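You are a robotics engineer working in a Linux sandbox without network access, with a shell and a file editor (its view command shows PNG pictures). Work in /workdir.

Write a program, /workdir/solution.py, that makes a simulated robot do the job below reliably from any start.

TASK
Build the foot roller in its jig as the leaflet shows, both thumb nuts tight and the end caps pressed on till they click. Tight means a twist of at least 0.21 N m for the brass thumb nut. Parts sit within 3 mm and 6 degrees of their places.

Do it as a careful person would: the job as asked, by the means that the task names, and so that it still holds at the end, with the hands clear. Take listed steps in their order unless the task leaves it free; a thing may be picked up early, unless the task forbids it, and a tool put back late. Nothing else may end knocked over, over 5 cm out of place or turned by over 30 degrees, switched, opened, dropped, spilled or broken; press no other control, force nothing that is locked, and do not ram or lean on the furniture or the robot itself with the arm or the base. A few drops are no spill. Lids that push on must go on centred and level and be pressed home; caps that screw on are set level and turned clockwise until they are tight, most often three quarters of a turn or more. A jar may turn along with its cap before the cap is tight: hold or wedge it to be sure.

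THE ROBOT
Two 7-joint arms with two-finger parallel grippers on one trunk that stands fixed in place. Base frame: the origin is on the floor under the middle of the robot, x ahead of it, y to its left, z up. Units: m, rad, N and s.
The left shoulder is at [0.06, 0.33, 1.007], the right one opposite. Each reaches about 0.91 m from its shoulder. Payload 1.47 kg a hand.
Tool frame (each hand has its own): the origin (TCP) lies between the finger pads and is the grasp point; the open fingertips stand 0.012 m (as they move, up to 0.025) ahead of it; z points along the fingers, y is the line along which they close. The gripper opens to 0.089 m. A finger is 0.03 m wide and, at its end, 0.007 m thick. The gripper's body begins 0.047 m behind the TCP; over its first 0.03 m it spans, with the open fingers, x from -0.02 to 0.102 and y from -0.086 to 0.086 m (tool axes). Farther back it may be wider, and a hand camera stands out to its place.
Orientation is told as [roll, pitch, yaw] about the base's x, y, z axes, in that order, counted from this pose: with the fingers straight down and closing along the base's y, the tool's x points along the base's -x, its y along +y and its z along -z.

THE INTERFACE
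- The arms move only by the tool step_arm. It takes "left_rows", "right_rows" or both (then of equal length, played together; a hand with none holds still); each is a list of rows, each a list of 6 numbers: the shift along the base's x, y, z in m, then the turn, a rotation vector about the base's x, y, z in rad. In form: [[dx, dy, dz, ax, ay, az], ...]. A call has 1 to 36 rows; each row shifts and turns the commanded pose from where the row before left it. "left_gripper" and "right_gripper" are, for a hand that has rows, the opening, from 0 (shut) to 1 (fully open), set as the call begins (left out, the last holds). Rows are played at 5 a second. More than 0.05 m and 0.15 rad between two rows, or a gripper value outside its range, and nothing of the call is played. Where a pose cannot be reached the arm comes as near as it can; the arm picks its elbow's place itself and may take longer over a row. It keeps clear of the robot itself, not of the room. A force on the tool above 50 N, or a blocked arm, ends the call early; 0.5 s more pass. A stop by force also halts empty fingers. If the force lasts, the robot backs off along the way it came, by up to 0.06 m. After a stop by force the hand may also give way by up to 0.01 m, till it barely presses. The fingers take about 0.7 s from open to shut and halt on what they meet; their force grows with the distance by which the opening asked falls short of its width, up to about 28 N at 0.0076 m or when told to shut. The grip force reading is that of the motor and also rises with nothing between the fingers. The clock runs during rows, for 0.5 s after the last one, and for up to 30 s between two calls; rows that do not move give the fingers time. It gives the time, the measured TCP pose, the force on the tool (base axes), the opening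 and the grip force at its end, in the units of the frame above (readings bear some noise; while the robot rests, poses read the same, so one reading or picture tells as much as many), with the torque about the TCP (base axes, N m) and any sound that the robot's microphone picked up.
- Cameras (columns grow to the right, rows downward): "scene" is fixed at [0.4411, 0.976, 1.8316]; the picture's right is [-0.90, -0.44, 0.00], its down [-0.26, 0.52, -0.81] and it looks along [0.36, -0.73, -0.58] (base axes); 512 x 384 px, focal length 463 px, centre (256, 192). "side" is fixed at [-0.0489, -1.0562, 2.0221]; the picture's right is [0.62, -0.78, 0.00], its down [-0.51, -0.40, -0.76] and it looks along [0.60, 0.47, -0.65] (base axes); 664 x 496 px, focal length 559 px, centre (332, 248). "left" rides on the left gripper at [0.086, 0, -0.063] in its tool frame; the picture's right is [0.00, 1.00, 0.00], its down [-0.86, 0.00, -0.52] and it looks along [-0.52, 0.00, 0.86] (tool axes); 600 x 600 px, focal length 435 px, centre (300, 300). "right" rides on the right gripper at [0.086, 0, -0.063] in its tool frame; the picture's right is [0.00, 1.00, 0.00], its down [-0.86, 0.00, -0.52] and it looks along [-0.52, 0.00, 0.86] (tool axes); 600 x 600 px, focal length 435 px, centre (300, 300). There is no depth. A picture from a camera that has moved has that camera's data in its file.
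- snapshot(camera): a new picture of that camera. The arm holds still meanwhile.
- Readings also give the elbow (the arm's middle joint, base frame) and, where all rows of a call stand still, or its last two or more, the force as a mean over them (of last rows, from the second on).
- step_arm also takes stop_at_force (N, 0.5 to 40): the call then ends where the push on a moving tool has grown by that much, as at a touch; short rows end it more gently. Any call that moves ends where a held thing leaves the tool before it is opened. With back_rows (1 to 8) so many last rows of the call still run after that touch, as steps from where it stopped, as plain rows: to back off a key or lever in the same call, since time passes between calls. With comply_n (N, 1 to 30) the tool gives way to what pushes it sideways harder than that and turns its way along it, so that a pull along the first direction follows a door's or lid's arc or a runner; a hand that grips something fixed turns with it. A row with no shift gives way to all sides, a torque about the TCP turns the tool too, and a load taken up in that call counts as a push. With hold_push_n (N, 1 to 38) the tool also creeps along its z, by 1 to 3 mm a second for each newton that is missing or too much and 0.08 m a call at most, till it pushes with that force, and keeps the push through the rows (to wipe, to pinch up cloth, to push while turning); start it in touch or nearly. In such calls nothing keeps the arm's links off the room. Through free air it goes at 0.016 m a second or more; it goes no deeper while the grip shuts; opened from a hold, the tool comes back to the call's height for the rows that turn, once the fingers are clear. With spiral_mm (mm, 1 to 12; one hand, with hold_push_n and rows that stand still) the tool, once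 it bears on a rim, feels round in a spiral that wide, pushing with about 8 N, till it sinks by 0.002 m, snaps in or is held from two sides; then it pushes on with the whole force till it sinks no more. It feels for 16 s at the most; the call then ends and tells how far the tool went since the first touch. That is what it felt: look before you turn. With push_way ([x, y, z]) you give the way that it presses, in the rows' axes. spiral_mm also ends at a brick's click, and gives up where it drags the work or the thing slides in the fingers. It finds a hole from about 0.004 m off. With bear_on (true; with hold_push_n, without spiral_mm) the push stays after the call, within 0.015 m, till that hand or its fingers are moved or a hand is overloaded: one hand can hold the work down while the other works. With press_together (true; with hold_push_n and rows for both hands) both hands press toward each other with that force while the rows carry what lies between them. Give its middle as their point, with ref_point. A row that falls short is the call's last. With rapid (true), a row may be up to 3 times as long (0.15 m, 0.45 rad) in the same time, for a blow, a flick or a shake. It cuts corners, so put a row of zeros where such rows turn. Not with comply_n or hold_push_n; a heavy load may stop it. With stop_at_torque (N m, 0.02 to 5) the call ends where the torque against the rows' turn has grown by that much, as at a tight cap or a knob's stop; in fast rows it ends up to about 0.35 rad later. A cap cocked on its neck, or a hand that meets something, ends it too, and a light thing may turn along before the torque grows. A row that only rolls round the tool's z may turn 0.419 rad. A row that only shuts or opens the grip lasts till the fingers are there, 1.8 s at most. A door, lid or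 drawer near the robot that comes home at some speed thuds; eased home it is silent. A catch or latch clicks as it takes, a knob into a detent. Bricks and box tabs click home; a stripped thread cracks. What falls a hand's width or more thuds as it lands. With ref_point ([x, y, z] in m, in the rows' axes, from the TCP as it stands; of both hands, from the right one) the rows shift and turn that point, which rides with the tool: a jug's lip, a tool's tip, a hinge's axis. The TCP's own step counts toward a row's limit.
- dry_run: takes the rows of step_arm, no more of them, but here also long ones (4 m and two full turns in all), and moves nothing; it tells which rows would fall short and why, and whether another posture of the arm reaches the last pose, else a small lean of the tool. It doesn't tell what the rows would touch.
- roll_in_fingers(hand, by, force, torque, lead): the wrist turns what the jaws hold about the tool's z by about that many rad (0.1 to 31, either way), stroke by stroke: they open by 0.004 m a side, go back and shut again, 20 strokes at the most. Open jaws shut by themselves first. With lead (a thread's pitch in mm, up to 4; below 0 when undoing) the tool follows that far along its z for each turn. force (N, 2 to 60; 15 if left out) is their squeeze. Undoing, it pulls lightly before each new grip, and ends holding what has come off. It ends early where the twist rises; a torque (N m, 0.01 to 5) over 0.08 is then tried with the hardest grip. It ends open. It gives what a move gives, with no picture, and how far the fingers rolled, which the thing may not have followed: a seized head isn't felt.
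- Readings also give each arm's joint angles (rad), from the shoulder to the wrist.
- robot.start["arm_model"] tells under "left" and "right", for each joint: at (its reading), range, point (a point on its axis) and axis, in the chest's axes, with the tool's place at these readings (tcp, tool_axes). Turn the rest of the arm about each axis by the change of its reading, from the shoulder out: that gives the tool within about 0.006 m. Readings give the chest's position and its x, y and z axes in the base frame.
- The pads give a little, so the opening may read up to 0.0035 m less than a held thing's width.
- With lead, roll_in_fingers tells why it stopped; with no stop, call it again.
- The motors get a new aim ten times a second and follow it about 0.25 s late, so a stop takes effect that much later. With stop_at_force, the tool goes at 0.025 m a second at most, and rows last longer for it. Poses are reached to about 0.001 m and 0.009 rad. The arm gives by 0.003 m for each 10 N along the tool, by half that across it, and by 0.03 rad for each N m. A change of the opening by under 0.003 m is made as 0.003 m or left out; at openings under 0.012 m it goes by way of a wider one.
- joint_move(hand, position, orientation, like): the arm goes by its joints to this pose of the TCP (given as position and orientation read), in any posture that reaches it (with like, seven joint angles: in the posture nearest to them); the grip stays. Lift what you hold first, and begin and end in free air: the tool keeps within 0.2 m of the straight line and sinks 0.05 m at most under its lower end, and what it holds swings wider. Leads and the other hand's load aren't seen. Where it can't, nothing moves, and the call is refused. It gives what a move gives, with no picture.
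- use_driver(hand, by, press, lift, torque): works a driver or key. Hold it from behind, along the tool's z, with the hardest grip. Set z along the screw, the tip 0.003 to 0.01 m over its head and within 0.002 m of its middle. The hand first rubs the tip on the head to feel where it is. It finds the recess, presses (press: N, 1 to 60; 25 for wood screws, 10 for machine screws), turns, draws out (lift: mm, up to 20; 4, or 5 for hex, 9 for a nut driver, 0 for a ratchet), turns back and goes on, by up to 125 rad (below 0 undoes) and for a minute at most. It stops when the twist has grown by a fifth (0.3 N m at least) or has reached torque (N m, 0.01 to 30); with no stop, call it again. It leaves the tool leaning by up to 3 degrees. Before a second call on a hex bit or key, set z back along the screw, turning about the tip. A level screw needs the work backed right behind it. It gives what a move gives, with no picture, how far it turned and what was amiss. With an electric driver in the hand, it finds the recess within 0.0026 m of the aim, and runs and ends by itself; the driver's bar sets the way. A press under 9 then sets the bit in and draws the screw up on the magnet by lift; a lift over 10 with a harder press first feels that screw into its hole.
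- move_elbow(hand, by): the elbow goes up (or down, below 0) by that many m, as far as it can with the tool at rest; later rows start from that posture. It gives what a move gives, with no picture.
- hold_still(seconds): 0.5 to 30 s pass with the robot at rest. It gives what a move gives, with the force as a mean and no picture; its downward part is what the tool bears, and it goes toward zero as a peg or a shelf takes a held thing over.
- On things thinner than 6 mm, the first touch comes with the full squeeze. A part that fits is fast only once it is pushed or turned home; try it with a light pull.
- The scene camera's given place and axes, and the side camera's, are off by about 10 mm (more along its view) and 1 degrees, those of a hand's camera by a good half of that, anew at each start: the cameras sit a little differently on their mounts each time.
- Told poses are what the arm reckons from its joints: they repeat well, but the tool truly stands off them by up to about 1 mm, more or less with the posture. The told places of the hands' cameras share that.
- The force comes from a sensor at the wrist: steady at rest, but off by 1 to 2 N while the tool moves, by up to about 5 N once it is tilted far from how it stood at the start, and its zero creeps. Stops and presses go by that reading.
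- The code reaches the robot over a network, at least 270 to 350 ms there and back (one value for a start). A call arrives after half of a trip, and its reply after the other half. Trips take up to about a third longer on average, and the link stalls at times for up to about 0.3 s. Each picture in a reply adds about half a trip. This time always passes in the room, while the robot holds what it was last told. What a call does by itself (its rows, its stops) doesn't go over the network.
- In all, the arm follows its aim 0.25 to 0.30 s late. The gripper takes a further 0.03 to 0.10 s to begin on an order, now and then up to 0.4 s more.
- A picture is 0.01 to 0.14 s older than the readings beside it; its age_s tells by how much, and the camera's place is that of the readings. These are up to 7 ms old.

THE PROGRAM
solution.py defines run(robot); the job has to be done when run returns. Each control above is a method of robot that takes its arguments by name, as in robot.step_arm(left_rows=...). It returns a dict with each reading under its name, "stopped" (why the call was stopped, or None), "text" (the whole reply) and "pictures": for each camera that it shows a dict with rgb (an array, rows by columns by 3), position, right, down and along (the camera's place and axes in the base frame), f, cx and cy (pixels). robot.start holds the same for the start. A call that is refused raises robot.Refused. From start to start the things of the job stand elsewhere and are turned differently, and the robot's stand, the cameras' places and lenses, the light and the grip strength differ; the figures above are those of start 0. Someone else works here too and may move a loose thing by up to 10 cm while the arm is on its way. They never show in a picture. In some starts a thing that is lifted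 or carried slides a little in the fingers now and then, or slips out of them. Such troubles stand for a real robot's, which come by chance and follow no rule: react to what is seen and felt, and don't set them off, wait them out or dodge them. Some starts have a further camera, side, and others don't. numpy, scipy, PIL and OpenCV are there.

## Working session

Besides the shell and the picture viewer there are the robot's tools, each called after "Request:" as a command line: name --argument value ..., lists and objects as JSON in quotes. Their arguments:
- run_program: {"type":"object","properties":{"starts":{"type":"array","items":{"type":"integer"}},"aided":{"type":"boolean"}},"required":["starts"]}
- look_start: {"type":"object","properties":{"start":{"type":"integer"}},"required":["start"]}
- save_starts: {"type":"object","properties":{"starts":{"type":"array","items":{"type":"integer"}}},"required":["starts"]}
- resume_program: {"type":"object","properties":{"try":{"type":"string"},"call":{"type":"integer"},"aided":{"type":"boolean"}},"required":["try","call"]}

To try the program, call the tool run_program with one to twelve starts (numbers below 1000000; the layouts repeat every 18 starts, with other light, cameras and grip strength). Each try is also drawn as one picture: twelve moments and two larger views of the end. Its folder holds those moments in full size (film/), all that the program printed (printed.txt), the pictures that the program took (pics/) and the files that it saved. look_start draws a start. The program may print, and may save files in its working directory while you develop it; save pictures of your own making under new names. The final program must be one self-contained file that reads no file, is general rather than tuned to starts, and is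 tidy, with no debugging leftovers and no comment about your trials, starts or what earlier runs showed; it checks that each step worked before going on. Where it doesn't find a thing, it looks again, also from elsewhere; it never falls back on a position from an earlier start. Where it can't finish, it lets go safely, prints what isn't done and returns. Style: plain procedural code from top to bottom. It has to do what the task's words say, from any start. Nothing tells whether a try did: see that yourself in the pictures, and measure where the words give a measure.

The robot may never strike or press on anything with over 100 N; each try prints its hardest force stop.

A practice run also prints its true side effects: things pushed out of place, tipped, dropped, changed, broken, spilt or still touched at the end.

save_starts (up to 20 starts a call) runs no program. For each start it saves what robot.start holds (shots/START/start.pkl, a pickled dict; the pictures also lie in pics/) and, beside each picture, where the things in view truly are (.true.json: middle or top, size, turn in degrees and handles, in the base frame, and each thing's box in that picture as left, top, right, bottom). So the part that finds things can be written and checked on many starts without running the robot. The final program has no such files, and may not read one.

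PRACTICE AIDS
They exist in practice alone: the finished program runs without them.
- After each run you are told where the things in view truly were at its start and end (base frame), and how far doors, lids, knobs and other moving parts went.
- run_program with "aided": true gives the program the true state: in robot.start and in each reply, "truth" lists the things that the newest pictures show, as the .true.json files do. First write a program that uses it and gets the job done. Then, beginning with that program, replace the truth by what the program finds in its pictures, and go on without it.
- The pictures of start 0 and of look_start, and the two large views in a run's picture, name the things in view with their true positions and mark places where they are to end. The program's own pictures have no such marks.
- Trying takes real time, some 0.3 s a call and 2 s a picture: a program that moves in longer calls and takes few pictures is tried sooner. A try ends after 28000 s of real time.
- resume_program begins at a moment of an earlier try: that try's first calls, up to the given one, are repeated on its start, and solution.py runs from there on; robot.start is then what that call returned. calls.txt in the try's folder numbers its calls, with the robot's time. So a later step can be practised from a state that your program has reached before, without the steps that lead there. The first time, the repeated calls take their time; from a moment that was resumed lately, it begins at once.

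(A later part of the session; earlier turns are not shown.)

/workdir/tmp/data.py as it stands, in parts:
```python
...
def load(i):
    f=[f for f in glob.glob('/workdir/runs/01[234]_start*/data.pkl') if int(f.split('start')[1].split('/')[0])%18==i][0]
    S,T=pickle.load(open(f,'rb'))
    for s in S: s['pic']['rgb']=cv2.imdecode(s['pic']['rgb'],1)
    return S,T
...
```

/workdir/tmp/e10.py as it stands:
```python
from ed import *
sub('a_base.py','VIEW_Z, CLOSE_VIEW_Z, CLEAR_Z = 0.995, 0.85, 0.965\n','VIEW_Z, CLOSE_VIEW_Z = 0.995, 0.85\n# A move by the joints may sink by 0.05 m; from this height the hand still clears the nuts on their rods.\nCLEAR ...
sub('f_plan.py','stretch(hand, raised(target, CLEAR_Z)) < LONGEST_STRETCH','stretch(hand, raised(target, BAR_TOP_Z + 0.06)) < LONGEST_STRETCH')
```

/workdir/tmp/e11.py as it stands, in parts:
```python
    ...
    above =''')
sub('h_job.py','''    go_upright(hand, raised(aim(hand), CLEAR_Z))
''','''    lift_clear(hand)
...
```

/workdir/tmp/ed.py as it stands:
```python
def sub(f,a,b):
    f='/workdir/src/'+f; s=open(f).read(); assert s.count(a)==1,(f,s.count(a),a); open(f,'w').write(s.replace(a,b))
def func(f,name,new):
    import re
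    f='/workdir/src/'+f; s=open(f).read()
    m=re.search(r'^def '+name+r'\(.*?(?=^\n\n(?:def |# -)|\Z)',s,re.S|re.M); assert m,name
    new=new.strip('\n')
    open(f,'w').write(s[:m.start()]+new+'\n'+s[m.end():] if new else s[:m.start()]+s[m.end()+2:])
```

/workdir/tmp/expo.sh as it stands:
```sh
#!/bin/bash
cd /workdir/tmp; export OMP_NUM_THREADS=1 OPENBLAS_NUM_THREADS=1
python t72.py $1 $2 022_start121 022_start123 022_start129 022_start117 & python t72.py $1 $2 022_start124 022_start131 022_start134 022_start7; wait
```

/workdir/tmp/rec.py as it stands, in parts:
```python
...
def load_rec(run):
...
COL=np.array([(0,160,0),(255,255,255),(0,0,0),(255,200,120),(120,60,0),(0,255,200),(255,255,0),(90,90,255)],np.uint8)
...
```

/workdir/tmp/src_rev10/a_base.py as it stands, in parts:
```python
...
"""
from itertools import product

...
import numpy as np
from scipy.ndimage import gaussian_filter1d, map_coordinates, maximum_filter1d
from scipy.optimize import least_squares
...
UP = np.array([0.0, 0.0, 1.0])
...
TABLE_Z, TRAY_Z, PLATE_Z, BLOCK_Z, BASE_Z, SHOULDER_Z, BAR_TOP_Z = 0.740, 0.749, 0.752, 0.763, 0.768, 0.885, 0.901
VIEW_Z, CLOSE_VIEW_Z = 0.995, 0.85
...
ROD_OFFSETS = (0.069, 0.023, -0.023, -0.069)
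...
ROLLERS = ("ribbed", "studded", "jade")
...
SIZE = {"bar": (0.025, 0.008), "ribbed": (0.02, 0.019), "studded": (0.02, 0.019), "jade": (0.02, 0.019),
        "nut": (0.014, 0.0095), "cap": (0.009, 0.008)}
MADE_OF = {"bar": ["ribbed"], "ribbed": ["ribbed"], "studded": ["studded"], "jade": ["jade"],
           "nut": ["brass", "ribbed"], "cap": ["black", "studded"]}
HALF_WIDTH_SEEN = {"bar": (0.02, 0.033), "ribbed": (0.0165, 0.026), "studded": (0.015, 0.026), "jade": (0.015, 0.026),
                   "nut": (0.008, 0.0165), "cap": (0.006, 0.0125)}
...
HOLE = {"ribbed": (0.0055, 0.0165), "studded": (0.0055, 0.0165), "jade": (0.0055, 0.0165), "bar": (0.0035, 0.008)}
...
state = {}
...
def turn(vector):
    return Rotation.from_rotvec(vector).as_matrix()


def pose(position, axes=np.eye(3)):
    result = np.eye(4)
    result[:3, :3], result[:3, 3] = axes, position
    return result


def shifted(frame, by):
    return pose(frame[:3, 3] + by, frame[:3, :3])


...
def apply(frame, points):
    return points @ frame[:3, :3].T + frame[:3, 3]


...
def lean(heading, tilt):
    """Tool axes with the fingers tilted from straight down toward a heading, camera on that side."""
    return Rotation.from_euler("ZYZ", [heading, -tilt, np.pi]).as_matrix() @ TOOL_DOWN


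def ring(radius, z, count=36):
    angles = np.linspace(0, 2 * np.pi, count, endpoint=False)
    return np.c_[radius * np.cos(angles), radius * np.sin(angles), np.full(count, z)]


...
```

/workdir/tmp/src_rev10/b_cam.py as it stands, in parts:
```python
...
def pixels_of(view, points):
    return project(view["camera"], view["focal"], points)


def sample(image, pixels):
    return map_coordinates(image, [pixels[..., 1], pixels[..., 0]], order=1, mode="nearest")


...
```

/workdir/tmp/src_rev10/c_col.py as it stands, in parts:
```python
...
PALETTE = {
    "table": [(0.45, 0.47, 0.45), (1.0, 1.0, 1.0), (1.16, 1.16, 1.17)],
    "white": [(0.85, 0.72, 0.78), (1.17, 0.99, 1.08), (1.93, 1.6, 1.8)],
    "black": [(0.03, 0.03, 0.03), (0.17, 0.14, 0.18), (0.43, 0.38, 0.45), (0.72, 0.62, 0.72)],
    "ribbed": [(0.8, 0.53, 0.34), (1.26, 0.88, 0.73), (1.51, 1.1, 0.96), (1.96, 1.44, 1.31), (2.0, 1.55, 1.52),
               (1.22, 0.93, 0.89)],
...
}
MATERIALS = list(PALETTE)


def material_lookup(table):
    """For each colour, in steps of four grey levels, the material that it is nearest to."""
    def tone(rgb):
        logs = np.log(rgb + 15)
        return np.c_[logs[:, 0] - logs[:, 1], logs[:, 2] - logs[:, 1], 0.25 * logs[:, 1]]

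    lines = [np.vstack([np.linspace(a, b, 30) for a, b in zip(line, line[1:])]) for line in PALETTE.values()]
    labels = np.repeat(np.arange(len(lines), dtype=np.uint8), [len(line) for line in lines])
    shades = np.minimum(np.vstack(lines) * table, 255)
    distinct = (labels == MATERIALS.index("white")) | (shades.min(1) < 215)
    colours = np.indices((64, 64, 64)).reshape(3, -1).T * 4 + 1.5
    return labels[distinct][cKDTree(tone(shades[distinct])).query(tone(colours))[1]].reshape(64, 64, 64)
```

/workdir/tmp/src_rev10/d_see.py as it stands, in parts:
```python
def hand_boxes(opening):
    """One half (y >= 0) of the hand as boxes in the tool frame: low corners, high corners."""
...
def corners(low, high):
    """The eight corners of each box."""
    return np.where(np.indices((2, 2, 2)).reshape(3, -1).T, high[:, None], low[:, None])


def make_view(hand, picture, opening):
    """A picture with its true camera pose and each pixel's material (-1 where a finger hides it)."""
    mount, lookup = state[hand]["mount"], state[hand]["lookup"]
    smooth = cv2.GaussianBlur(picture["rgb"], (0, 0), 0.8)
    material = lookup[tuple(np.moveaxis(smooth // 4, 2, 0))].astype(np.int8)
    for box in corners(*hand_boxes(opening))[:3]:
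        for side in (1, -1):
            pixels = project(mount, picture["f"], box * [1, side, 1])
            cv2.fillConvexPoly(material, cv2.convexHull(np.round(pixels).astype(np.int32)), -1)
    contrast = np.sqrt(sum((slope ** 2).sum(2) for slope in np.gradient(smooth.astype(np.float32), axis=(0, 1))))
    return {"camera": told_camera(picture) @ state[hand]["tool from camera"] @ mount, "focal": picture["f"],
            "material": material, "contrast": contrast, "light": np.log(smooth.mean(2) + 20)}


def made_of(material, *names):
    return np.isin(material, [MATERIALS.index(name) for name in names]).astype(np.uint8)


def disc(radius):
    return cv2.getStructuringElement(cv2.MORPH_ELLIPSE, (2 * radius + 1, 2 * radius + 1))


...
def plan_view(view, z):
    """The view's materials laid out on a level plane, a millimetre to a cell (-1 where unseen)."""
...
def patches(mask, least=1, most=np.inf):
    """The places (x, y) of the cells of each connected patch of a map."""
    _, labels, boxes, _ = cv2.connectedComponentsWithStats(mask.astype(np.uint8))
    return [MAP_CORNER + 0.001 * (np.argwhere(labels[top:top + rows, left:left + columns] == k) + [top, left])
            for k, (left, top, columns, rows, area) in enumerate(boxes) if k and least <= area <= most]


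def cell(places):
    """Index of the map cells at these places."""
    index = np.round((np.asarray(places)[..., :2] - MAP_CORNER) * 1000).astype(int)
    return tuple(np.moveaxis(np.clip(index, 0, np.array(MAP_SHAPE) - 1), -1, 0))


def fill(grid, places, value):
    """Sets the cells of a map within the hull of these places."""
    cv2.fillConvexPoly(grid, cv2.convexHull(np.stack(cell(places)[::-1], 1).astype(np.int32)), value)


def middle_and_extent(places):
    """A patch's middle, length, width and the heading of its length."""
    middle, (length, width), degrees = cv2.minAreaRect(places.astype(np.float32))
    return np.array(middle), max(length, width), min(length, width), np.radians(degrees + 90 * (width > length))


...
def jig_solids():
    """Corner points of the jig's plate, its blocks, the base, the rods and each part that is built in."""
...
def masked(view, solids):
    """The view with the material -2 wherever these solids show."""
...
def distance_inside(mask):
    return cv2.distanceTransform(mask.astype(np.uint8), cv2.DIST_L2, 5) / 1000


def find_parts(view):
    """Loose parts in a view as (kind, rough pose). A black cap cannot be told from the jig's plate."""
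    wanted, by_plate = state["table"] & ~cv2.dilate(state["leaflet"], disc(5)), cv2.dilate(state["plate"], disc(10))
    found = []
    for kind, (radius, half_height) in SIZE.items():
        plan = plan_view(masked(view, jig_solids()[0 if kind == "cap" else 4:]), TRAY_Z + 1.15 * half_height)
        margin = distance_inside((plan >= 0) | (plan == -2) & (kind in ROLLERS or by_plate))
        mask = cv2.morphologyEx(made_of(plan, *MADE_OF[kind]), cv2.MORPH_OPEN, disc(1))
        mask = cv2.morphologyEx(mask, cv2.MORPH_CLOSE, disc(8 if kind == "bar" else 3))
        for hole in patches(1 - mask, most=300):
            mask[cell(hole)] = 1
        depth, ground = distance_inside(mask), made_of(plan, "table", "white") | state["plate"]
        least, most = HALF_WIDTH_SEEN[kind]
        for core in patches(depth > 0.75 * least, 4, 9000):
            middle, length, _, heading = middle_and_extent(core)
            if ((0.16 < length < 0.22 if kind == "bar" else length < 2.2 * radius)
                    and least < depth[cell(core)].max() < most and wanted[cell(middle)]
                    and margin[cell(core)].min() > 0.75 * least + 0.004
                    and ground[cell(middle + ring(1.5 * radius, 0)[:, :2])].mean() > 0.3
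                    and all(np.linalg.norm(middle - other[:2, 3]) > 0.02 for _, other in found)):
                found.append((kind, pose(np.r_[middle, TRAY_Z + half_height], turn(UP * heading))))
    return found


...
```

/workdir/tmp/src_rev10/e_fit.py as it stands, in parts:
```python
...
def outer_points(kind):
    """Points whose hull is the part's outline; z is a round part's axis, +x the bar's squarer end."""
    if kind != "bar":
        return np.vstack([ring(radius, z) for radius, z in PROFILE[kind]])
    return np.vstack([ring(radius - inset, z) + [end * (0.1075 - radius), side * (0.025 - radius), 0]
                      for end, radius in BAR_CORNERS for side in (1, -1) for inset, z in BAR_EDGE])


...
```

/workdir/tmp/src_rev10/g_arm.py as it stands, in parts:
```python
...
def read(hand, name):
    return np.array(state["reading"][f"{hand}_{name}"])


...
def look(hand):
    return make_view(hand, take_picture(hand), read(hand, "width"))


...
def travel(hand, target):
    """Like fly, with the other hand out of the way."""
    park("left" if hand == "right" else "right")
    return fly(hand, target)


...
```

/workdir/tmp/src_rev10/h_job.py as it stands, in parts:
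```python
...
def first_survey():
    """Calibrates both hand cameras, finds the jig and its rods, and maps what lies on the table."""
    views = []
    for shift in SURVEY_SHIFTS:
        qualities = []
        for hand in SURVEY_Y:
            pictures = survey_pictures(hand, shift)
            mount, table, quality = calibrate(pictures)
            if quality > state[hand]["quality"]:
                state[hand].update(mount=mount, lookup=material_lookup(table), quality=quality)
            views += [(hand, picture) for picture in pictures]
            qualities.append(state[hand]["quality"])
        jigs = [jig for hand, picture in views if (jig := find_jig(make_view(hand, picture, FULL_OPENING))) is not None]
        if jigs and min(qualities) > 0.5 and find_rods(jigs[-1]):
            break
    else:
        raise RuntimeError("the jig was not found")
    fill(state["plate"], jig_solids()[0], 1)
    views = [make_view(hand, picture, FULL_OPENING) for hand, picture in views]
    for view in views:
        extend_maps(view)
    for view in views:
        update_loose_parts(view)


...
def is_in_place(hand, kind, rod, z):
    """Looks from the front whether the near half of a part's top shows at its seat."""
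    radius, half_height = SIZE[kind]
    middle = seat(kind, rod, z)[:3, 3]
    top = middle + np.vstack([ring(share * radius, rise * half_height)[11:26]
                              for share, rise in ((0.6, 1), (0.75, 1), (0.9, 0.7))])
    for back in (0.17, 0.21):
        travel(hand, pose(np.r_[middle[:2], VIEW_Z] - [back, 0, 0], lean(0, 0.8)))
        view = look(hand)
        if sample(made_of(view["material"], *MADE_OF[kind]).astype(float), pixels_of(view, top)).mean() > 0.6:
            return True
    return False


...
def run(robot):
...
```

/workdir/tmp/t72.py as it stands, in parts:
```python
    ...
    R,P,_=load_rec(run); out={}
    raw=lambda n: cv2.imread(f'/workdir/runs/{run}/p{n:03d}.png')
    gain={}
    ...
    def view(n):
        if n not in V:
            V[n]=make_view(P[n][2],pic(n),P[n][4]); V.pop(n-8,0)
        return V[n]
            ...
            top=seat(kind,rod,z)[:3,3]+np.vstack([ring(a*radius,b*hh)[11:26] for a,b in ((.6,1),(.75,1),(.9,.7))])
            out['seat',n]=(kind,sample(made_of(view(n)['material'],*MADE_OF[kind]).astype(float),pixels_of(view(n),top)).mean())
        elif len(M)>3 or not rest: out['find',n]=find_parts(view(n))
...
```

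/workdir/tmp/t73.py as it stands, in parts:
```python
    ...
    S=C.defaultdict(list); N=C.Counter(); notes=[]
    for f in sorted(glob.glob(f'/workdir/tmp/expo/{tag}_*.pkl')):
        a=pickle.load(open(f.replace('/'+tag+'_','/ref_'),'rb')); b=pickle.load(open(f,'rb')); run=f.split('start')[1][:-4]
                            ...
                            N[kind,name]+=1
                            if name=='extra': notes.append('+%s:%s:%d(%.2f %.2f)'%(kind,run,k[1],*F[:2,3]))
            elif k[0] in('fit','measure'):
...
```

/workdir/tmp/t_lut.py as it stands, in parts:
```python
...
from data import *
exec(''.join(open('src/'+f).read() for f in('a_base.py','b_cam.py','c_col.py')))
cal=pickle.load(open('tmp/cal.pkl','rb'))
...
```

```bash
cd /workdir/tmp && cat > e12.py <<'EOF'
from ed import *
sub('a_base.py','from scipy.ndimage import gaussian_filter1d,','from scipy.ndimage import binary_fill_holes, gaussian_filter1d,')
sub('c_col.py','(shades.min(1) < 215)','(shades.min(1) < np.clip(1.22 * table[2], 215, 242))')
sub('c_col.py','''def make_view(hand, picture, opening):''','''def glare(material, rgb):
    """The pixels of wood and brass that are overexposed to white; they lie within those parts' darker rims."""
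    rims = cv2.morphologyEx(made_of(material, "ribbed", "brass"), cv2.MORPH_CLOSE, disc(6))
    return binary_fill_holes(rims) & (rgb.min(2) > 225) & (rgb[..., 1] > 250)


def make_view(hand, picture, opening):''')
sub('c_col.py','''    for box in corners(*hand_boxes(opening))[:3]:''','''    if state[hand]["table"][2] > GLARING_BLUE:
        material[glare(material, smooth)] = MATERIALS.index("ribbed")
    for box in corners(*hand_boxes(opening))[:3]:''')
sub('c_col.py','''MATERIALS = list(PALETTE)
''','''MATERIALS = list(PALETTE)
# Where the table shows more blue than this, the camera overexposes pale wood.
GLARING_BLUE = 175
''')
sub('h_job.py','state[hand].update(mount=mount, lookup','state[hand].update(mount=mount, table=table, lookup')
EOF
python e12.py; for t in 244 218; do ./expo.sh a$t $t; python t73.py a$t | grep -v '^measure still\|^cal' | cut -c1-330; done
```

```text
== a244 jig [(3, 3), (3, 3), (2, 1), (3, 3), (2, 2), (1, 1), (0, 0), (2, 2)] 
maps cm2 (+,-) table/tray/leaflet [[(0, 2), (0, 13), (0, 1)], [(0, 17), (13, 12), (672, 0)], [(0, 12), (39, 14), (0, 1)], [(0, 16), (79, 19), (369, 0)], [(0, 65), (112, 15), (395, 2)], [(0, 20), (0, 13), (0, 0)], [(0, 152), (24, 12), (457, 0)], [(0, 5), (26, 18), (0, 2)]] 
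find bar 83 -42 +3; nut 252 -64 +42; cap 278 -1 +0; ribbed 313 -33 +3; studded 440 -12 +0; jade 171 -3 +0; +ribbed:117:14(0.71 -0.42) +nut:117:20(0.69 -0.60) +nut:121:19(0.69 -0.26) +nut:121:52(0.72 -0.25) +ribbed:121:71(0.84 0.23) +nut:121:71(0.77 0.23) +nut:121:112(0.56 -0.25) +bar:121:116(0.68 -0.29) +nut:121:116(0.70 -0.20) 
fit bar 11 mm 0.23/0.51 deg 0.4 score 0.95>0.83 min 0.93>0.58
fit cap 16 mm 0.08/0.12 deg 0.0 score 0.98>0.97 min 0.98>0.96
fit jade 18 mm 0.14/0.42 deg 0.5 score 0.92>0.87 min 0.87>0.71
fit nut 16 mm 0.08/0.17 deg 0.0 score 0.99>0.98 min 0.98>0.93
fit ribbed 38 mm 0.12/0.37 deg 0.0 score 0.93>0.90 min 0.78>0.80
fit studded 54 mm 0.04/0.12 deg 0.2 score 0.84>0.83 min 0.00>0.00
measure bar 30 mm 0.02/0.10 deg 0.2 score 0.96>0.93 min 0.88>0.85
measure cap 48 mm 0.02/1.60 deg 2.1 score 0.96>0.96 min 0.90>0.90
measure jade 49 mm 0.03/1.07 deg 6.3 score 0.89>0.89 min 0.69>0.67
measure nut 48 mm 0.06/4.55 deg 15.2 score 0.91>0.91 min 0.72>0.75
measure ribbed 103 mm 0.03/1.09 deg 1.2 score 0.95>0.93 min 0.59>0.60
measure studded 148 mm 0.02/2.35 deg 4.4 score 0.75>0.75 min 0.00>0.00
rods 114 mm 0.08/2.07 deg 0.0 score 0.98>0.96 min 0.00>0.00
rods bar 32 mm 0.19/1.77 deg 0.0 score 1.00>0.91 min 1.00>0.00
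seat bar 8 min 0.11
seat jade 16 min 0.96
seat ribbed 32 min 0.56
seat studded 48 min 0.82
== a218 jig [(3, 3), (3, 3), (2, 2), (3, 3), (2, 2), (1, 1), (0, 0), (2, 2)] 
maps cm2 (+,-) table/tray/leaflet [[(0, 5), (1, 1), (0, 0)], [(0, 10), (1, 2), (0, 0)], [(0, 10), (0, 6), (0, 0)], [(0, 6), (0, 9), (0, 0)], [(0, 12), (101, 1), (0, 0)], [(0, 18), (1, 6), (0, 0)], [(0, 3), (2, 0), (0, 0)], [(0, 5), (20, 8), (0, 0)]] 
find bar 83 -10 +3; nut 252 -15 +13; cap 278 -3 +0; ribbed 313 -1 +1; studded 440 -2 +1; jade 171 -0 +0; +nut:117:0(0.72 -0.40) +nut:121:32(0.59 0.32) +nut:121:112(0.56 -0.25) +nut:121:124(0.56 -0.32) +bar:123:2(0.77 -0.33) +bar:123:25(0.77 -0.33) +nut:123:27(0.81 -0.41) +bar:123:68(0.77 -0.33) +ribbed:123:84(0.75 -0.25) +nut:12
fit bar 11 mm 0.08/0.21 deg 0.2 score 0.95>0.92 min 0.93>0.85
fit cap 16 mm 0.05/0.08 deg 0.0 score 0.98>0.98 min 0.98>0.97
fit jade 18 mm 0.07/0.17 deg 0.8 score 0.92>0.90 min 0.87>0.85
fit nut 16 mm 0.07/0.14 deg 0.0 score 0.99>0.99 min 0.98>0.97
fit ribbed 38 mm 0.07/0.23 deg 0.0 score 0.93>0.92 min 0.78>0.78
fit studded 54 mm 0.02/0.19 deg 0.3 score 0.84>0.84 min 0.00>0.00
measure bar 30 mm 0.01/0.08 deg 0.1 score 0.96>0.95 min 0.88>0.88
measure cap 48 mm 0.01/0.26 deg 0.6 score 0.96>0.96 min 0.90>0.90
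measure jade 49 mm 0.02/0.37 deg 0.2 score 0.89>0.89 min 0.69>0.69
measure nut 48 mm 0.03/4.40 deg 16.1 score 0.91>0.92 min 0.72>0.81
measure ribbed 103 mm 0.01/0.33 deg 0.3 score 0.95>0.95 min 0.59>0.60
measure studded 148 mm 0.02/2.36 deg 4.6 score 0.75>0.75 min 0.00>0.00
rods 114 mm 0.05/1.78 deg 0.0 score 0.98>0.97 min 0.00>0.00
rods bar 32 mm 0.07/0.44 deg 0.0 score 1.00>1.00 min 1.00>1.00
seat bar 8 min 0.51
seat jade 16 min 0.99
seat ribbed 32 min 0.91
seat studded 48 min 0.82Traceback (most recent call last):
  File "/workdir/tmp/e12.py", line 4, in <module>
    sub('c_col.py','''def make_view(hand, picture, opening):''','''def glare(material, rgb):
    ~~~^^^^^^^^^^^^^^^^^^^^^^^^^^^^^^^^^^^^^^^^^^^^^^^^^^^^^^^^^^^^^^^^^^^^^^^^^^^^^^^^^^^^^
        """The pixels of wood and brass that are overexposed to white; they lie within those parts' darker rims."""
        ^^^^^^^^^^^^^^^^^^^^^^^^^^^^^^^^^^^^^^^^^^^^^^^^^^^^^^^^^^^^^^^^^^^^^^^^^^^^^^^^^^^^^^^^^^^^^^^^^^^^^^^^^^^
    ...<3 lines>...
    
    
    def make_view(hand, picture, opening):''')
    ^^^^^^^^^^^^^^^^^^^^^^^^^^^^^^^^^^^^^^^^^^
  File "/workdir/tmp/ed.py", line 2, in sub
    f='/workdir/src/'+f; s=open(f).read(); assert s.count(a)==1,(f,s.count(a),a); open(f,'w').write(s.replace(a,b))
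                                                  ^^^^^^^^^^^^^
AssertionError: ('/workdir/src/c_col.py', 0, 'def make_view(hand, picture, opening):')
```

```bash
cd /workdir/tmp && grep -n "def make_view\|^MATERIALS" ../src/*.py && python - <<'EOF'
s=open('e12.py').read().split('\n')
s='\n'.join([s[0]]+s[3:]).replace("sub('c_col.py','''def make_view","sub('d_see.py','''def make_view").replace("sub('c_col.py','''    for box","sub('d_see.py','''    for box")
exec(s)
EOF
for t in 244 218; do ./expo.sh b$t $t; python t73.py b$t | grep -v '^measure [scj]\|^cal\|^fit [scj]\|^rods' | cut -c1-330; done
```

```text
../src/c_col.py:14:MATERIALS = list(PALETTE)
../src/d_see.py:20:def make_view(hand, picture, opening):
../src/z_dev.py:70:def make_view(hand, picture, opening):
== b244 jig [(3, 3), (3, 3), (2, 1), (3, 3), (2, 2), (1, 1), (0, 0), (2, 2)] 
maps cm2 (+,-) table/tray/leaflet [[(0, 2), (0, 14), (0, 44)], [(0, 17), (13, 13), (672, 2)], [(0, 12), (13, 27), (0, 45)], [(0, 16), (30, 23), (369, 2)], [(0, 65), (112, 17), (395, 15)], [(0, 20), (0, 13), (0, 0)], [(0, 152), (0, 21), (457, 0)], [(0, 5), (25, 30), (0, 3)]] 
find bar 83 -37 +3; nut 252 -12 +16; cap 278 -1 +0; ribbed 313 -10 +14; studded 440 -12 +0; jade 171 -3 +0; +nut:117:0(0.69 -0.59) +nut:117:0(0.73 -0.41) +ribbed:121:52(0.71 -0.26) +nut:121:71(0.80 0.29) +nut:121:112(0.56 -0.25) +nut:121:124(0.56 -0.32) +ribbed:123:14(0.75 -0.25) +ribbed:123:19(0.75 -0.25) +bar:123:25(0.77 -0.33
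fit bar 11 mm 0.24/0.47 deg 0.4 score 0.95>0.85 min 0.93>0.62
fit nut 16 mm 0.10/0.19 deg 0.0 score 0.99>0.98 min 0.98>0.93
fit ribbed 38 mm 0.12/0.40 deg 0.0 score 0.93>0.90 min 0.78>0.79
measure bar 30 mm 0.02/0.11 deg 0.1 score 0.96>0.93 min 0.88>0.85
measure nut 48 mm 0.06/4.55 deg 15.2 score 0.91>0.90 min 0.72>0.74
measure ribbed 103 mm 0.04/1.09 deg 1.2 score 0.95>0.92 min 0.59>0.60
seat bar 8 min 1.00
seat jade 16 min 0.96
seat ribbed 32 min 0.97
seat studded 48 min 0.82
== b218 jig [(3, 3), (3, 3), (2, 2), (3, 3), (2, 2), (1, 1), (0, 0), (2, 2)] 
maps cm2 (+,-) table/tray/leaflet [[(0, 5), (1, 1), (0, 0)], [(0, 10), (1, 3), (0, 0)], [(0, 10), (30, 21), (0, 0)], [(0, 6), (0, 9), (0, 0)], [(0, 12), (96, 2), (0, 0)], [(0, 18), (1, 7), (0, 0)], [(0, 3), (2, 0), (0, 0)], [(0, 5), (20, 23), (0, 1)]] 
find bar 83 -8 +1; nut 252 -1 +6; cap 278 -3 +0; ribbed 313 -3 +3; studded 440 -2 +1; jade 171 -0 +0; +ribbed:117:67(0.70 -0.42) +nut:121:32(0.59 0.32) +nut:121:112(0.56 -0.25) +nut:121:124(0.56 -0.32) +nut:123:33(0.64 0.26) +bar:124:19(0.66 -0.44) +nut:124:56(0.54 0.21) +nut:129:0(0.70 -0.66) +ribbed:129:49(0.71 -0.65) +ribbed:
fit bar 11 mm 0.07/0.18 deg 0.1 score 0.95>0.93 min 0.93>0.89
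fit nut 16 mm 0.07/0.14 deg 0.0 score 0.99>0.99 min 0.98>0.97
fit ribbed 38 mm 0.08/0.32 deg 0.0 score 0.93>0.91 min 0.78>0.69
measure bar 30 mm 0.01/0.08 deg 0.1 score 0.96>0.95 min 0.88>0.87
measure nut 48 mm 0.03/4.40 deg 16.1 score 0.91>0.92 min 0.72>0.81
measure ribbed 103 mm 0.01/0.33 deg 0.3 score 0.95>0.95 min 0.59>0.60
seat bar 8 min 1.00
seat jade 16 min 0.99
seat ribbed 32 min 0.99
seat studded 48 min 0.82
```

```bash
cd /workdir/tmp; cat > t74.py <<'EOF'
from rec import *
tag,target,kind=sys.argv[1],float(sys.argv[2]),sys.argv[3]; per=int(sys.argv[4]) if sys.argv[4:] else 1; I=[]
for f in sorted(glob.glob(f'expo/{tag}_*.pkl')):
    a=pickle.load(open(f.replace('/'+tag+'_','/ref_'),'rb')); b=pickle.load(open(f,'rb')); run=f[len(tag)+6:-4]
    miss=[(k[1],F) for k,x in a.items() if k[0]=='find' for o,F in x if o==kind and not any(o==kind and np.linalg.norm(G[:2,3]-F[:2,3])<.012 for o,G in b[k])]
    R,P,_=load_rec(run); print(run,len(miss),b['cal','right'][1])
    for n,F in miss[::max(1,len(miss)//per)][:per]:
        h=P[n][2]; t=b['cal',h][1]; state[h].update(table=t,lookup=material_lookup(t))
        p=dict(P[n][3],rgb=np.clip(cv2.imread(f'/workdir/runs/{run}/p{n:03d}.png')*target/a['cal',h][1][1]+.5,0,255).astype(np.uint8)); v=make_view(h,p,P[n][4])
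        c=pixels_of(v,F[:3,3]); r=(.13 if kind=='bar' else .05)*435/(v['camera'][2,3]-.76); s=110/r; M=np.array([[s,0,-s*(c[0]-r)],[0,s,-s*(c[1]-r*.64)]])
        o=np.hstack([cv2.warpAffine(im,M,(220,140)) for im in (np.clip((cv2.GaussianBlur(p['rgb'],(0,0),.8)-215.)*255/40,0,255).astype(np.uint8),COL[v['material']])]); cv2.putText(o,'%s:%d'%(run[9:],n),(3,14),0,.5,(255,0,255),1); I.append(o)
I=I[:12]; I+=[I[0]*0]*(-len(I)%3)
cv2.imwrite('a.png',np.vstack([np.hstack(I[k:k+3]) for k in range(0,len(I),3)])[...,::-1])
EOF
python t74.py b244 244 bar 2
```

```text
022_start117 2 [208. 241. 198.]
022_start121 2 [201. 238. 198.]
022_start123 7 [209. 241. 207.]
022_start124 8 [208. 239. 208.]
022_start129 7 [203. 239. 198.]
022_start131 2 [230. 255. 209.]
022_start134 7 [187. 236. 206.]
022_start7 2 [211. 240. 205.]
```

View /workdir/tmp/a.png

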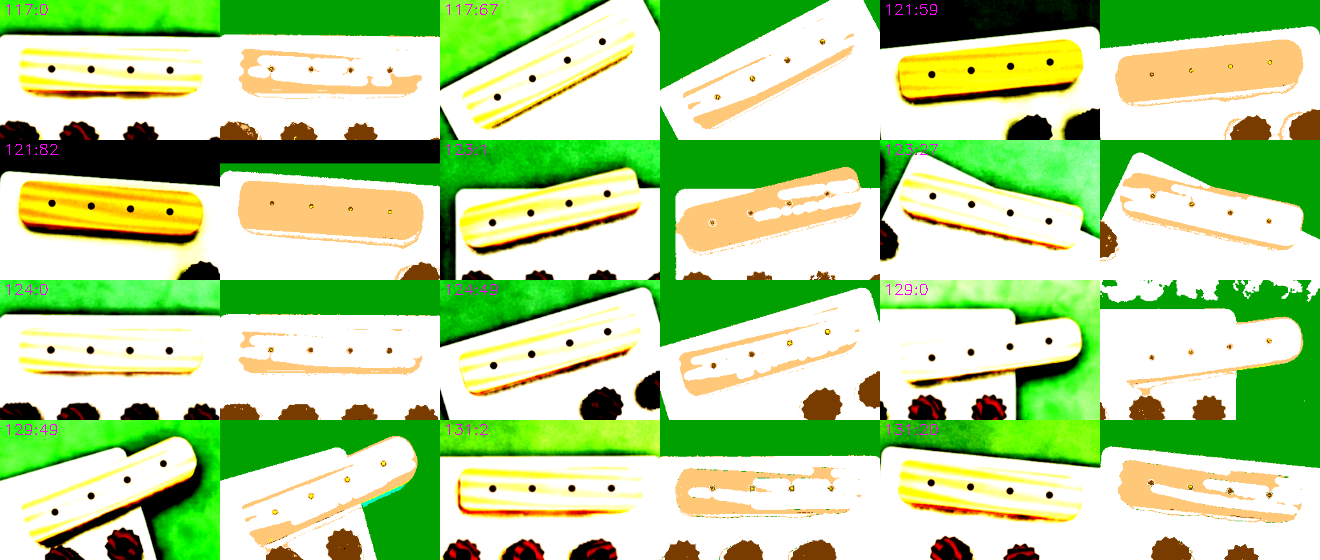

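```bash
cd /workdir/tmp && cat > e13.py <<'EOF'
from ed import *
sub('c_col.py','''    distinct = (labels == MATERIALS.index("white")) | (shades.min(1) < np.clip(1.22 * table[2], 215, 242))
''','''    distinct = shades.min(1) < np.array([PALEST.get(name, 215) for name in MATERIALS])[labels]
''')
sub('c_col.py','''# Where the table shows''','''# A shade with no channel under 215 is hard to tell from white, except for these materials.
PALEST = {"white": 256, "table": 246}
# Where the table shows''')
sub('c_col.py','(1.16, 1.16, 1.17)]','(1.16, 1.16, 1.17), (1.25, 1.25, 1.26)]')
func('d_see.py','find_parts','''
def find_bar(view):
    """Rough pose of the side bar, known by its row of four dark holes, or None."""
    camera, z = view["camera"], TRAY_Z + 2 * SIZE["bar"][1]
    width = HOLE["bar"][0] * view["focal"] / (camera[2, 3] - z)
    light = cv2.GaussianBlur(view["light"], (0, 0), width / 3)
    rows, columns = np.nonzero((light == cv2.erode(light, disc(6))) & (masked(view, jig_solids())["material"] >= 0))
    pixels = np.c_[columns, rows]
    around = sample(light, pixels[:, None] + ring(2.2 * width, 0)[:, :2])
    pixels = pixels[(around.min(1) - light[rows, columns] > 0.25) & (np.ptp(around, axis=1) < 0.2)]
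    rays = np.c_[(pixels - 299.5) / view["focal"], np.ones(len(pixels))] @ camera[:3, :3].T
    spots = camera[:3, 3] + rays * (z - camera[2, 3]) / rays[:, 2:]
    for first, last in combinations(spots[open_table()[cell(spots)]], 2):
        x, y, _ = last - first
        frame = pose((first + last) / 2, turn(UP * np.arctan2(y, x)))
        if cKDTree(spots).query(apply(frame, np.outer(ROD_OFFSETS, [1, 0, 0])))[0].max() < 0.004:
            return shifted(frame, -SIZE["bar"][1] * UP)
    return None


def find_parts(view):
    """Loose parts in a view as (kind, rough pose). A black cap cannot be told from the jig's plate."""
    wanted, by_plate = open_table().astype(np.uint8), cv2.dilate(state["plate"], disc(10))
    found = []
    if (bar := find_bar(view)) is not None:
        found.append(("bar", bar))
        fill(wanted, apply(bar, outer_points("bar")), 0)
    for kind, (least, most) in HALF_WIDTH_SEEN.items():
        radius, half_height = SIZE[kind]
        plan = plan_view(masked(view, jig_solids()[0 if kind == "cap" else 4:]), TRAY_Z + 1.15 * half_height)
        margin = distance_inside((plan >= 0) | (plan == -2) & (kind in ROLLERS or by_plate))
        mask = cv2.morphologyEx(made_of(plan, *MADE_OF[kind]), cv2.MORPH_OPEN, disc(1))
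        mask = cv2.morphologyEx(mask, cv2.MORPH_CLOSE, disc(3))
        for hole in patches(1 - mask, most=300):
            mask[cell(hole)] = 1
        depth, ground = distance_inside(mask), made_of(plan, "table", "white") | state["plate"]
        for core in patches(depth > 0.75 * least, 4, 9000):
            middle, length, _, _ = middle_and_extent(core)
            if (length < 2.2 * radius and least < depth[cell(core)].max() < most and wanted[cell(middle)]
                    and margin[cell(core)].min() > 0.75 * least + 0.004
                    and ground[cell(middle + ring(1.5 * radius, 0)[:, :2])].mean() > 0.3
                    and all(np.linalg.norm(middle - other[:2, 3]) > 0.02 for _, other in found)):
                found.append((kind, pose(np.r_[middle, TRAY_Z + half_height])))
    return found
''')
sub('d_see.py','''def find_bar(view):''','''def open_table():
    """The map cells where a loose part may lie."""
    return state["table"] > cv2.dilate(state["leaflet"], disc(5))


def find_bar(view):''')
sub('a_base.py','''HALF_WIDTH_SEEN = {"bar": (0.02, 0.033), "ribbed"''','''HALF_WIDTH_SEEN = {"ribbed"''')
sub('a_base.py','from itertools import product','from itertools import combinations, product')
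EOF
python e13.py; for t in 244 218 0; do ./expo.sh c$t $t; python t73.py c$t | grep -v '^measure [scj]\|^cal\|^fit [scj]\|^rods\|^seat [sj]' | cut -c1-330; done
```

```text
== c244 jig [(3, 3), (3, 3), (2, 1), (3, 3), (2, 2), (1, 2), (0, 0), (2, 2)] 
maps cm2 (+,-) table/tray/leaflet [[(0, 2), (0, 22), (0, 2)], [(0, 10), (0, 18), (0, 2)], [(0, 12), (73, 10), (0, 0)], [(0, 15), (98, 17), (368, 1)], [(0, 12), (149, 16), (18, 2)], [(0, 20), (0, 12), (0, 0)], [(0, 8), (0, 13), (1, 0)], [(0, 5), (2, 14), (0, 3)]] 
find bar 83 -0 +19; nut 252 -31 +27; cap 278 -1 +0; ribbed 313 -30 +2; studded 440 -4 +0; jade 171 -12 +0; +bar:117:19(0.71 -0.50) +nut:117:25(0.60 0.00) +bar:121:0(0.71 -0.35) +nut:121:5(0.69 -0.26) +nut:121:5(0.72 -0.25) +bar:121:19(0.71 -0.35) +bar:121:47(0.71 -0.35) +bar:121:60(0.71 -0.35) +nut:121:65(0.71 0.35) +bar:121:92(
fit bar 11 mm 0.24/0.43 deg 0.5 score 0.95>0.80 min 0.93>0.56
fit nut 16 mm 0.11/0.21 deg 0.0 score 0.99>0.98 min 0.98>0.93
fit ribbed 38 mm 0.12/3.41 deg 0.0 score 0.93>0.89 min 0.78>0.77
measure bar 30 mm 0.02/0.13 deg 0.3 score 0.96>0.93 min 0.88>0.79
measure nut 48 mm 0.04/4.55 deg 15.2 score 0.91>0.92 min 0.72>0.81
measure ribbed 103 mm 0.03/1.09 deg 1.2 score 0.95>0.95 min 0.59>0.60
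seat bar 8 min 0.00
seat ribbed 32 min 0.38
== c218 jig [(3, 3), (3, 3), (2, 2), (3, 3), (2, 2), (1, 1), (0, 0), (2, 2)] 
maps cm2 (+,-) table/tray/leaflet [[(0, 5), (1, 2), (0, 0)], [(0, 10), (1, 6), (0, 0)], [(0, 10), (0, 9), (0, 0)], [(0, 6), (0, 5), (0, 0)], [(0, 12), (93, 4), (0, 0)], [(0, 18), (0, 5), (0, 0)], [(0, 3), (0, 2), (0, 0)], [(0, 5), (1, 10), (0, 1)]] 
find bar 83 -0 +19; nut 252 -4 +2; cap 278 -3 +0; ribbed 313 -0 +3; studded 440 -2 +1; jade 171 -2 +0; +bar:117:19(0.71 -0.50) +bar:121:0(0.71 -0.35) +bar:121:19(0.71 -0.35) +bar:121:47(0.71 -0.35) +bar:121:60(0.71 -0.35) +bar:121:92(0.71 -0.35) +nut:121:112(0.56 -0.25) +nut:121:124(0.56 -0.32) +bar:123:2(0.77 -0.33) +ribbed:123
fit bar 11 mm 0.07/0.18 deg 0.2 score 0.95>0.92 min 0.93>0.87
fit nut 16 mm 0.08/0.16 deg 0.0 score 0.99>0.99 min 0.98>0.99
fit ribbed 38 mm 0.08/0.24 deg 0.0 score 0.93>0.93 min 0.78>0.82
measure bar 30 mm 0.01/0.07 deg 0.1 score 0.96>0.96 min 0.88>0.88
measure nut 48 mm 0.03/4.40 deg 16.1 score 0.91>0.92 min 0.72>0.82
measure ribbed 103 mm 0.01/0.33 deg 0.3 score 0.95>0.95 min 0.59>0.60
seat bar 8 min 0.84
seat ribbed 32 min 0.98
== c0 jig [(3, 3), (3, 3), (2, 2), (3, 3), (2, 2), (1, 1), (0, 0), (2, 2)] 
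maps cm2 (+,-) table/tray/leaflet [[(0, 0), (0, 0), (0, 0)], [(0, 0), (0, 0), (0, 0)], [(0, 0), (0, 0), (0, 0)], [(0, 0), (0, 0), (0, 0)], [(0, 0), (0, 0), (0, 0)], [(0, 0), (0, 0), (0, 0)], [(0, 0), (0, 0), (0, 0)], [(0, 0), (0, 0), (0, 0)]] 
find bar 83 -0 +18; nut 252 -0 +0; cap 278 -0 +0; ribbed 313 -0 +0; studded 440 -0 +0; jade 171 -0 +0; +bar:117:19(0.71 -0.50) +bar:121:0(0.71 -0.35) +bar:121:19(0.71 -0.35) +bar:121:47(0.71 -0.35) +bar:121:92(0.71 -0.35) +bar:123:2(0.77 -0.33) +bar:123:25(0.77 -0.33) +bar:123:68(0.77 -0.33) +bar:124:50(0.66 -0.45) +bar:129:1(0.
fit bar 11 mm 0.00/0.00 deg 0.0 score 0.95>0.95 min 0.93>0.93
fit nut 16 mm 0.00/0.00 deg 0.0 score 0.99>0.99 min 0.98>0.98
fit ribbed 38 mm 0.00/0.00 deg 0.0 score 0.93>0.93 min 0.78>0.78
measure bar 30 mm 0.00/0.00 deg 0.0 score 0.96>0.96 min 0.88>0.88
measure nut 48 mm 0.00/0.00 deg 0.0 score 0.91>0.91 min 0.72>0.72
measure ribbed 103 mm 0.00/0.00 deg 0.0 score 0.95>0.95 min 0.59>0.59
seat bar 8 min 1.00
seat ribbed 32 min 0.99
```

```bash
cd /workdir/tmp; python t74.py c244 244 nut 1 >/dev/null; cp a.png b.png; python t74.py c244 244 ribbed 1 > /dev/null; cp a.png c.png; python t74.py c244 244 jade 1 > /dev/null; python -c "
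import cv2,numpy as np
cv2.imwrite('a.png',np.vstack([cv2.imread('b.png')[:280],cv2.imread('c.png')[:280],cv2.imread('a.png')[:140]]))"
```

```text
(no output)
```

View /workdir/tmp/a.png

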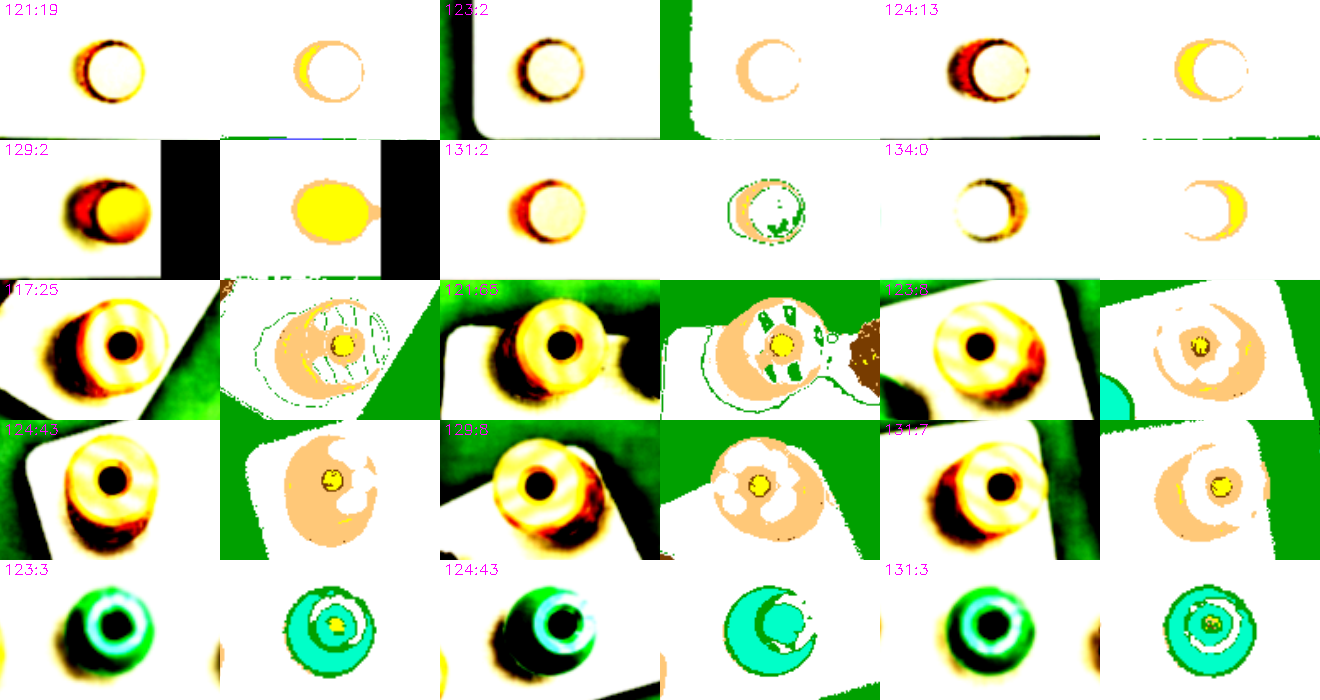

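```bash
cd /workdir/tmp && cat > e14.py <<'EOF'
from ed import *
sub('c_col.py','''    distinct = shades.min(1) < np.array([PALEST.get(name, 215) for name in MATERIALS])[labels]
''','''    distinct = (labels == MATERIALS.index("white")) | (shades[:, 0] < 246) | (shades[:, 2] < 215)
''')
sub('c_col.py','''# A shade with no channel under 215 is hard to tell from white, except for these materials.
PALEST = {"white": 256, "table": 246}
''','')
func('d_see.py','glare','''
def glare(material, rgb):
    """The pixels of wood and brass that are overexposed to white; they lie within those parts' darker rims."""
    enclosed = binary_fill_holes(cv2.dilate(made_of(material, "ribbed", "brass"), disc(8))).astype(np.uint8)
    return (cv2.erode(enclosed, disc(8), borderValue=0) > 0) & (rgb[..., :2].min(2) > 248)
''')
sub('h_job.py','''    for back in (0.17, 0.21):
        travel(hand, pose(np.r_[middle[:2], VIEW_Z] - [back, 0, 0], lean(0, 0.8)))
        view = look(hand)
        if sample(made_of(view["material"], *MADE_OF[kind]).astype(float), pixels_of(view, top)).mean() > 0.6:''','''    materials = ["ribbed", "white"] if "ribbed" in MADE_OF[kind] else MADE_OF[kind]  # Pale wood may be overexposed.
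    for back in (0.17, 0.21):
        travel(hand, pose(np.r_[middle[:2], VIEW_Z] - [back, 0, 0], lean(0, 0.8)))
        view = look(hand)
        if sample(made_of(view["material"], *materials).astype(float), pixels_of(view, top)).mean() > 0.6:''')
EOF
python e14.py; sed -i "s/made_of(view(n)\['material'\],\*MADE_OF\[kind\])/made_of(view(n)['material'],*MADE_OF[kind],*['white']*('ribbed' in MADE_OF[kind]))/" t72.py; sed -i "s/if name=='extra': notes/if name=='extra' and kind!='bar': notes/" t73.py; for t in 244 225 205; do ./expo.sh d$t $t; python t73.py d$t | grep -v '^measure [scj]\|^cal\|^fit [scj]\|^rods\|^seat [sj]' | cut -c1-430; done
```

```text
== d244 jig [(3, 3), (3, 3), (2, 1), (3, 3), (2, 2), (1, 1), (0, 0), (2, 2)] 
maps cm2 (+,-) table/tray/leaflet [[(0, 2), (0, 9), (0, 0)], [(0, 10), (0, 10), (0, 0)], [(0, 12), (51, 10), (0, 0)], [(0, 15), (35, 9), (368, 0)], [(0, 12), (143, 2), (73, 1)], [(0, 22), (198, 8), (0, 0)], [(0, 8), (0, 13), (1, 0)], [(0, 5), (44, 14), (0, 1)]] 
find bar 83 -0 +19; nut 252 -13 +8; cap 278 -1 +0; ribbed 313 -1 +9; studded 440 -4 +0; jade 171 -3 +0; +nut:117:2(0.72 -0.40) +nut:117:50(0.69 -0.45) +ribbed:121:5(0.71 -0.26) +nut:121:112(0.56 -0.25) +nut:121:124(0.56 -0.32) +ribbed:124:2(0.66 -0.36) +nut:124:14(0.51 -0.35) +nut:129:13(0.67 -0.46) +nut:129:13(0.70 -0.46) +ribbed:131:24(0.76 -0.21)
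fit bar 11 mm 0.23/0.43 deg 0.5 score 0.95>0.81 min 0.93>0.56
fit nut 16 mm 0.11/0.21 deg 0.0 score 0.99>0.99 min 0.98>0.94
fit ribbed 38 mm 0.12/3.38 deg 0.0 score 0.93>0.91 min 0.78>0.80
measure bar 30 mm 0.02/0.10 deg 0.2 score 0.96>0.93 min 0.88>0.79
measure nut 48 mm 0.04/4.55 deg 15.2 score 0.91>0.92 min 0.72>0.81
measure ribbed 103 mm 0.04/1.37 deg 0.6 score 0.95>0.95 min 0.59>0.59
seat bar 8 min 1.00
seat ribbed 32 min 0.97
== d225 jig [(3, 3), (3, 3), (2, 1), (3, 3), (2, 2), (1, 1), (0, 0), (2, 2)] 
maps cm2 (+,-) table/tray/leaflet [[(0, 2), (0, 7), (0, 0)], [(0, 10), (0, 6), (0, 0)], [(0, 10), (0, 9), (0, 0)], [(0, 7), (0, 6), (0, 0)], [(0, 12), (93, 2), (0, 0)], [(0, 18), (0, 6), (0, 0)], [(0, 3), (2, 3), (0, 0)], [(0, 5), (2, 12), (0, 2)]] 
find bar 83 -0 +19; nut 252 -0 +3; cap 278 -0 +0; ribbed 313 -0 +4; studded 440 -1 +1; jade 171 -2 +0; +ribbed:117:2(0.71 -0.40) +nut:121:112(0.56 -0.25) +nut:121:124(0.56 -0.32) +ribbed:124:13(0.65 -0.36) +nut:124:14(0.51 -0.35) +ribbed:131:0(0.76 -0.30) +ribbed:134:71(0.75 -0.31) +studded:7:67(0.63 0.24)
fit bar 11 mm 0.10/0.21 deg 0.2 score 0.95>0.91 min 0.93>0.79
fit nut 16 mm 0.09/0.17 deg 0.0 score 0.99>0.99 min 0.98>0.99
fit ribbed 38 mm 0.09/2.72 deg 0.0 score 0.93>0.93 min 0.78>0.83
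measure bar 30 mm 0.01/0.10 deg 0.1 score 0.96>0.95 min 0.88>0.88
measure nut 48 mm 0.03/5.53 deg 8.7 score 0.91>0.92 min 0.72>0.82
measure ribbed 103 mm 0.01/1.05 deg 0.4 score 0.95>0.95 min 0.59>0.60
seat bar 8 min 1.00
seat ribbed 32 min 0.98
== d205 jig [(3, 3), (3, 3), (2, 2), (3, 3), (2, 2), (1, 1), (0, 0), (2, 2)] 
maps cm2 (+,-) table/tray/leaflet [[(0, 1), (0, 1), (0, 0)], [(0, 9), (0, 2), (0, 0)], [(0, 10), (8, 5), (0, 0)], [(0, 6), (1, 0), (0, 0)], [(0, 3), (100, 1), (0, 0)], [(0, 17), (1, 4), (0, 0)], [(0, 0), (9, 0), (0, 0)], [(0, 1), (21, 0), (0, 0)]] 
find bar 83 -0 +19; nut 252 -3 +2; cap 278 -1 +0; ribbed 313 -0 +0; studded 440 -2 +1; jade 171 -0 +0; +nut:121:112(0.56 -0.25) +nut:121:124(0.56 -0.32) +studded:7:67(0.63 0.24)
fit bar 11 mm 0.03/0.15 deg 0.1 score 0.95>0.94 min 0.93>0.91
fit nut 16 mm 0.05/0.11 deg 0.0 score 0.99>0.99 min 0.98>0.98
fit ribbed 38 mm 0.05/0.18 deg 0.0 score 0.93>0.93 min 0.78>0.79
measure bar 30 mm 0.00/0.04 deg 0.1 score 0.96>0.96 min 0.88>0.89
measure nut 48 mm 0.02/4.00 deg 13.9 score 0.91>0.92 min 0.72>0.82
measure ribbed 103 mm 0.01/0.25 deg 0.2 score 0.95>0.95 min 0.59>0.59
seat bar 8 min 1.00
seat ribbed 32 min 0.96
```

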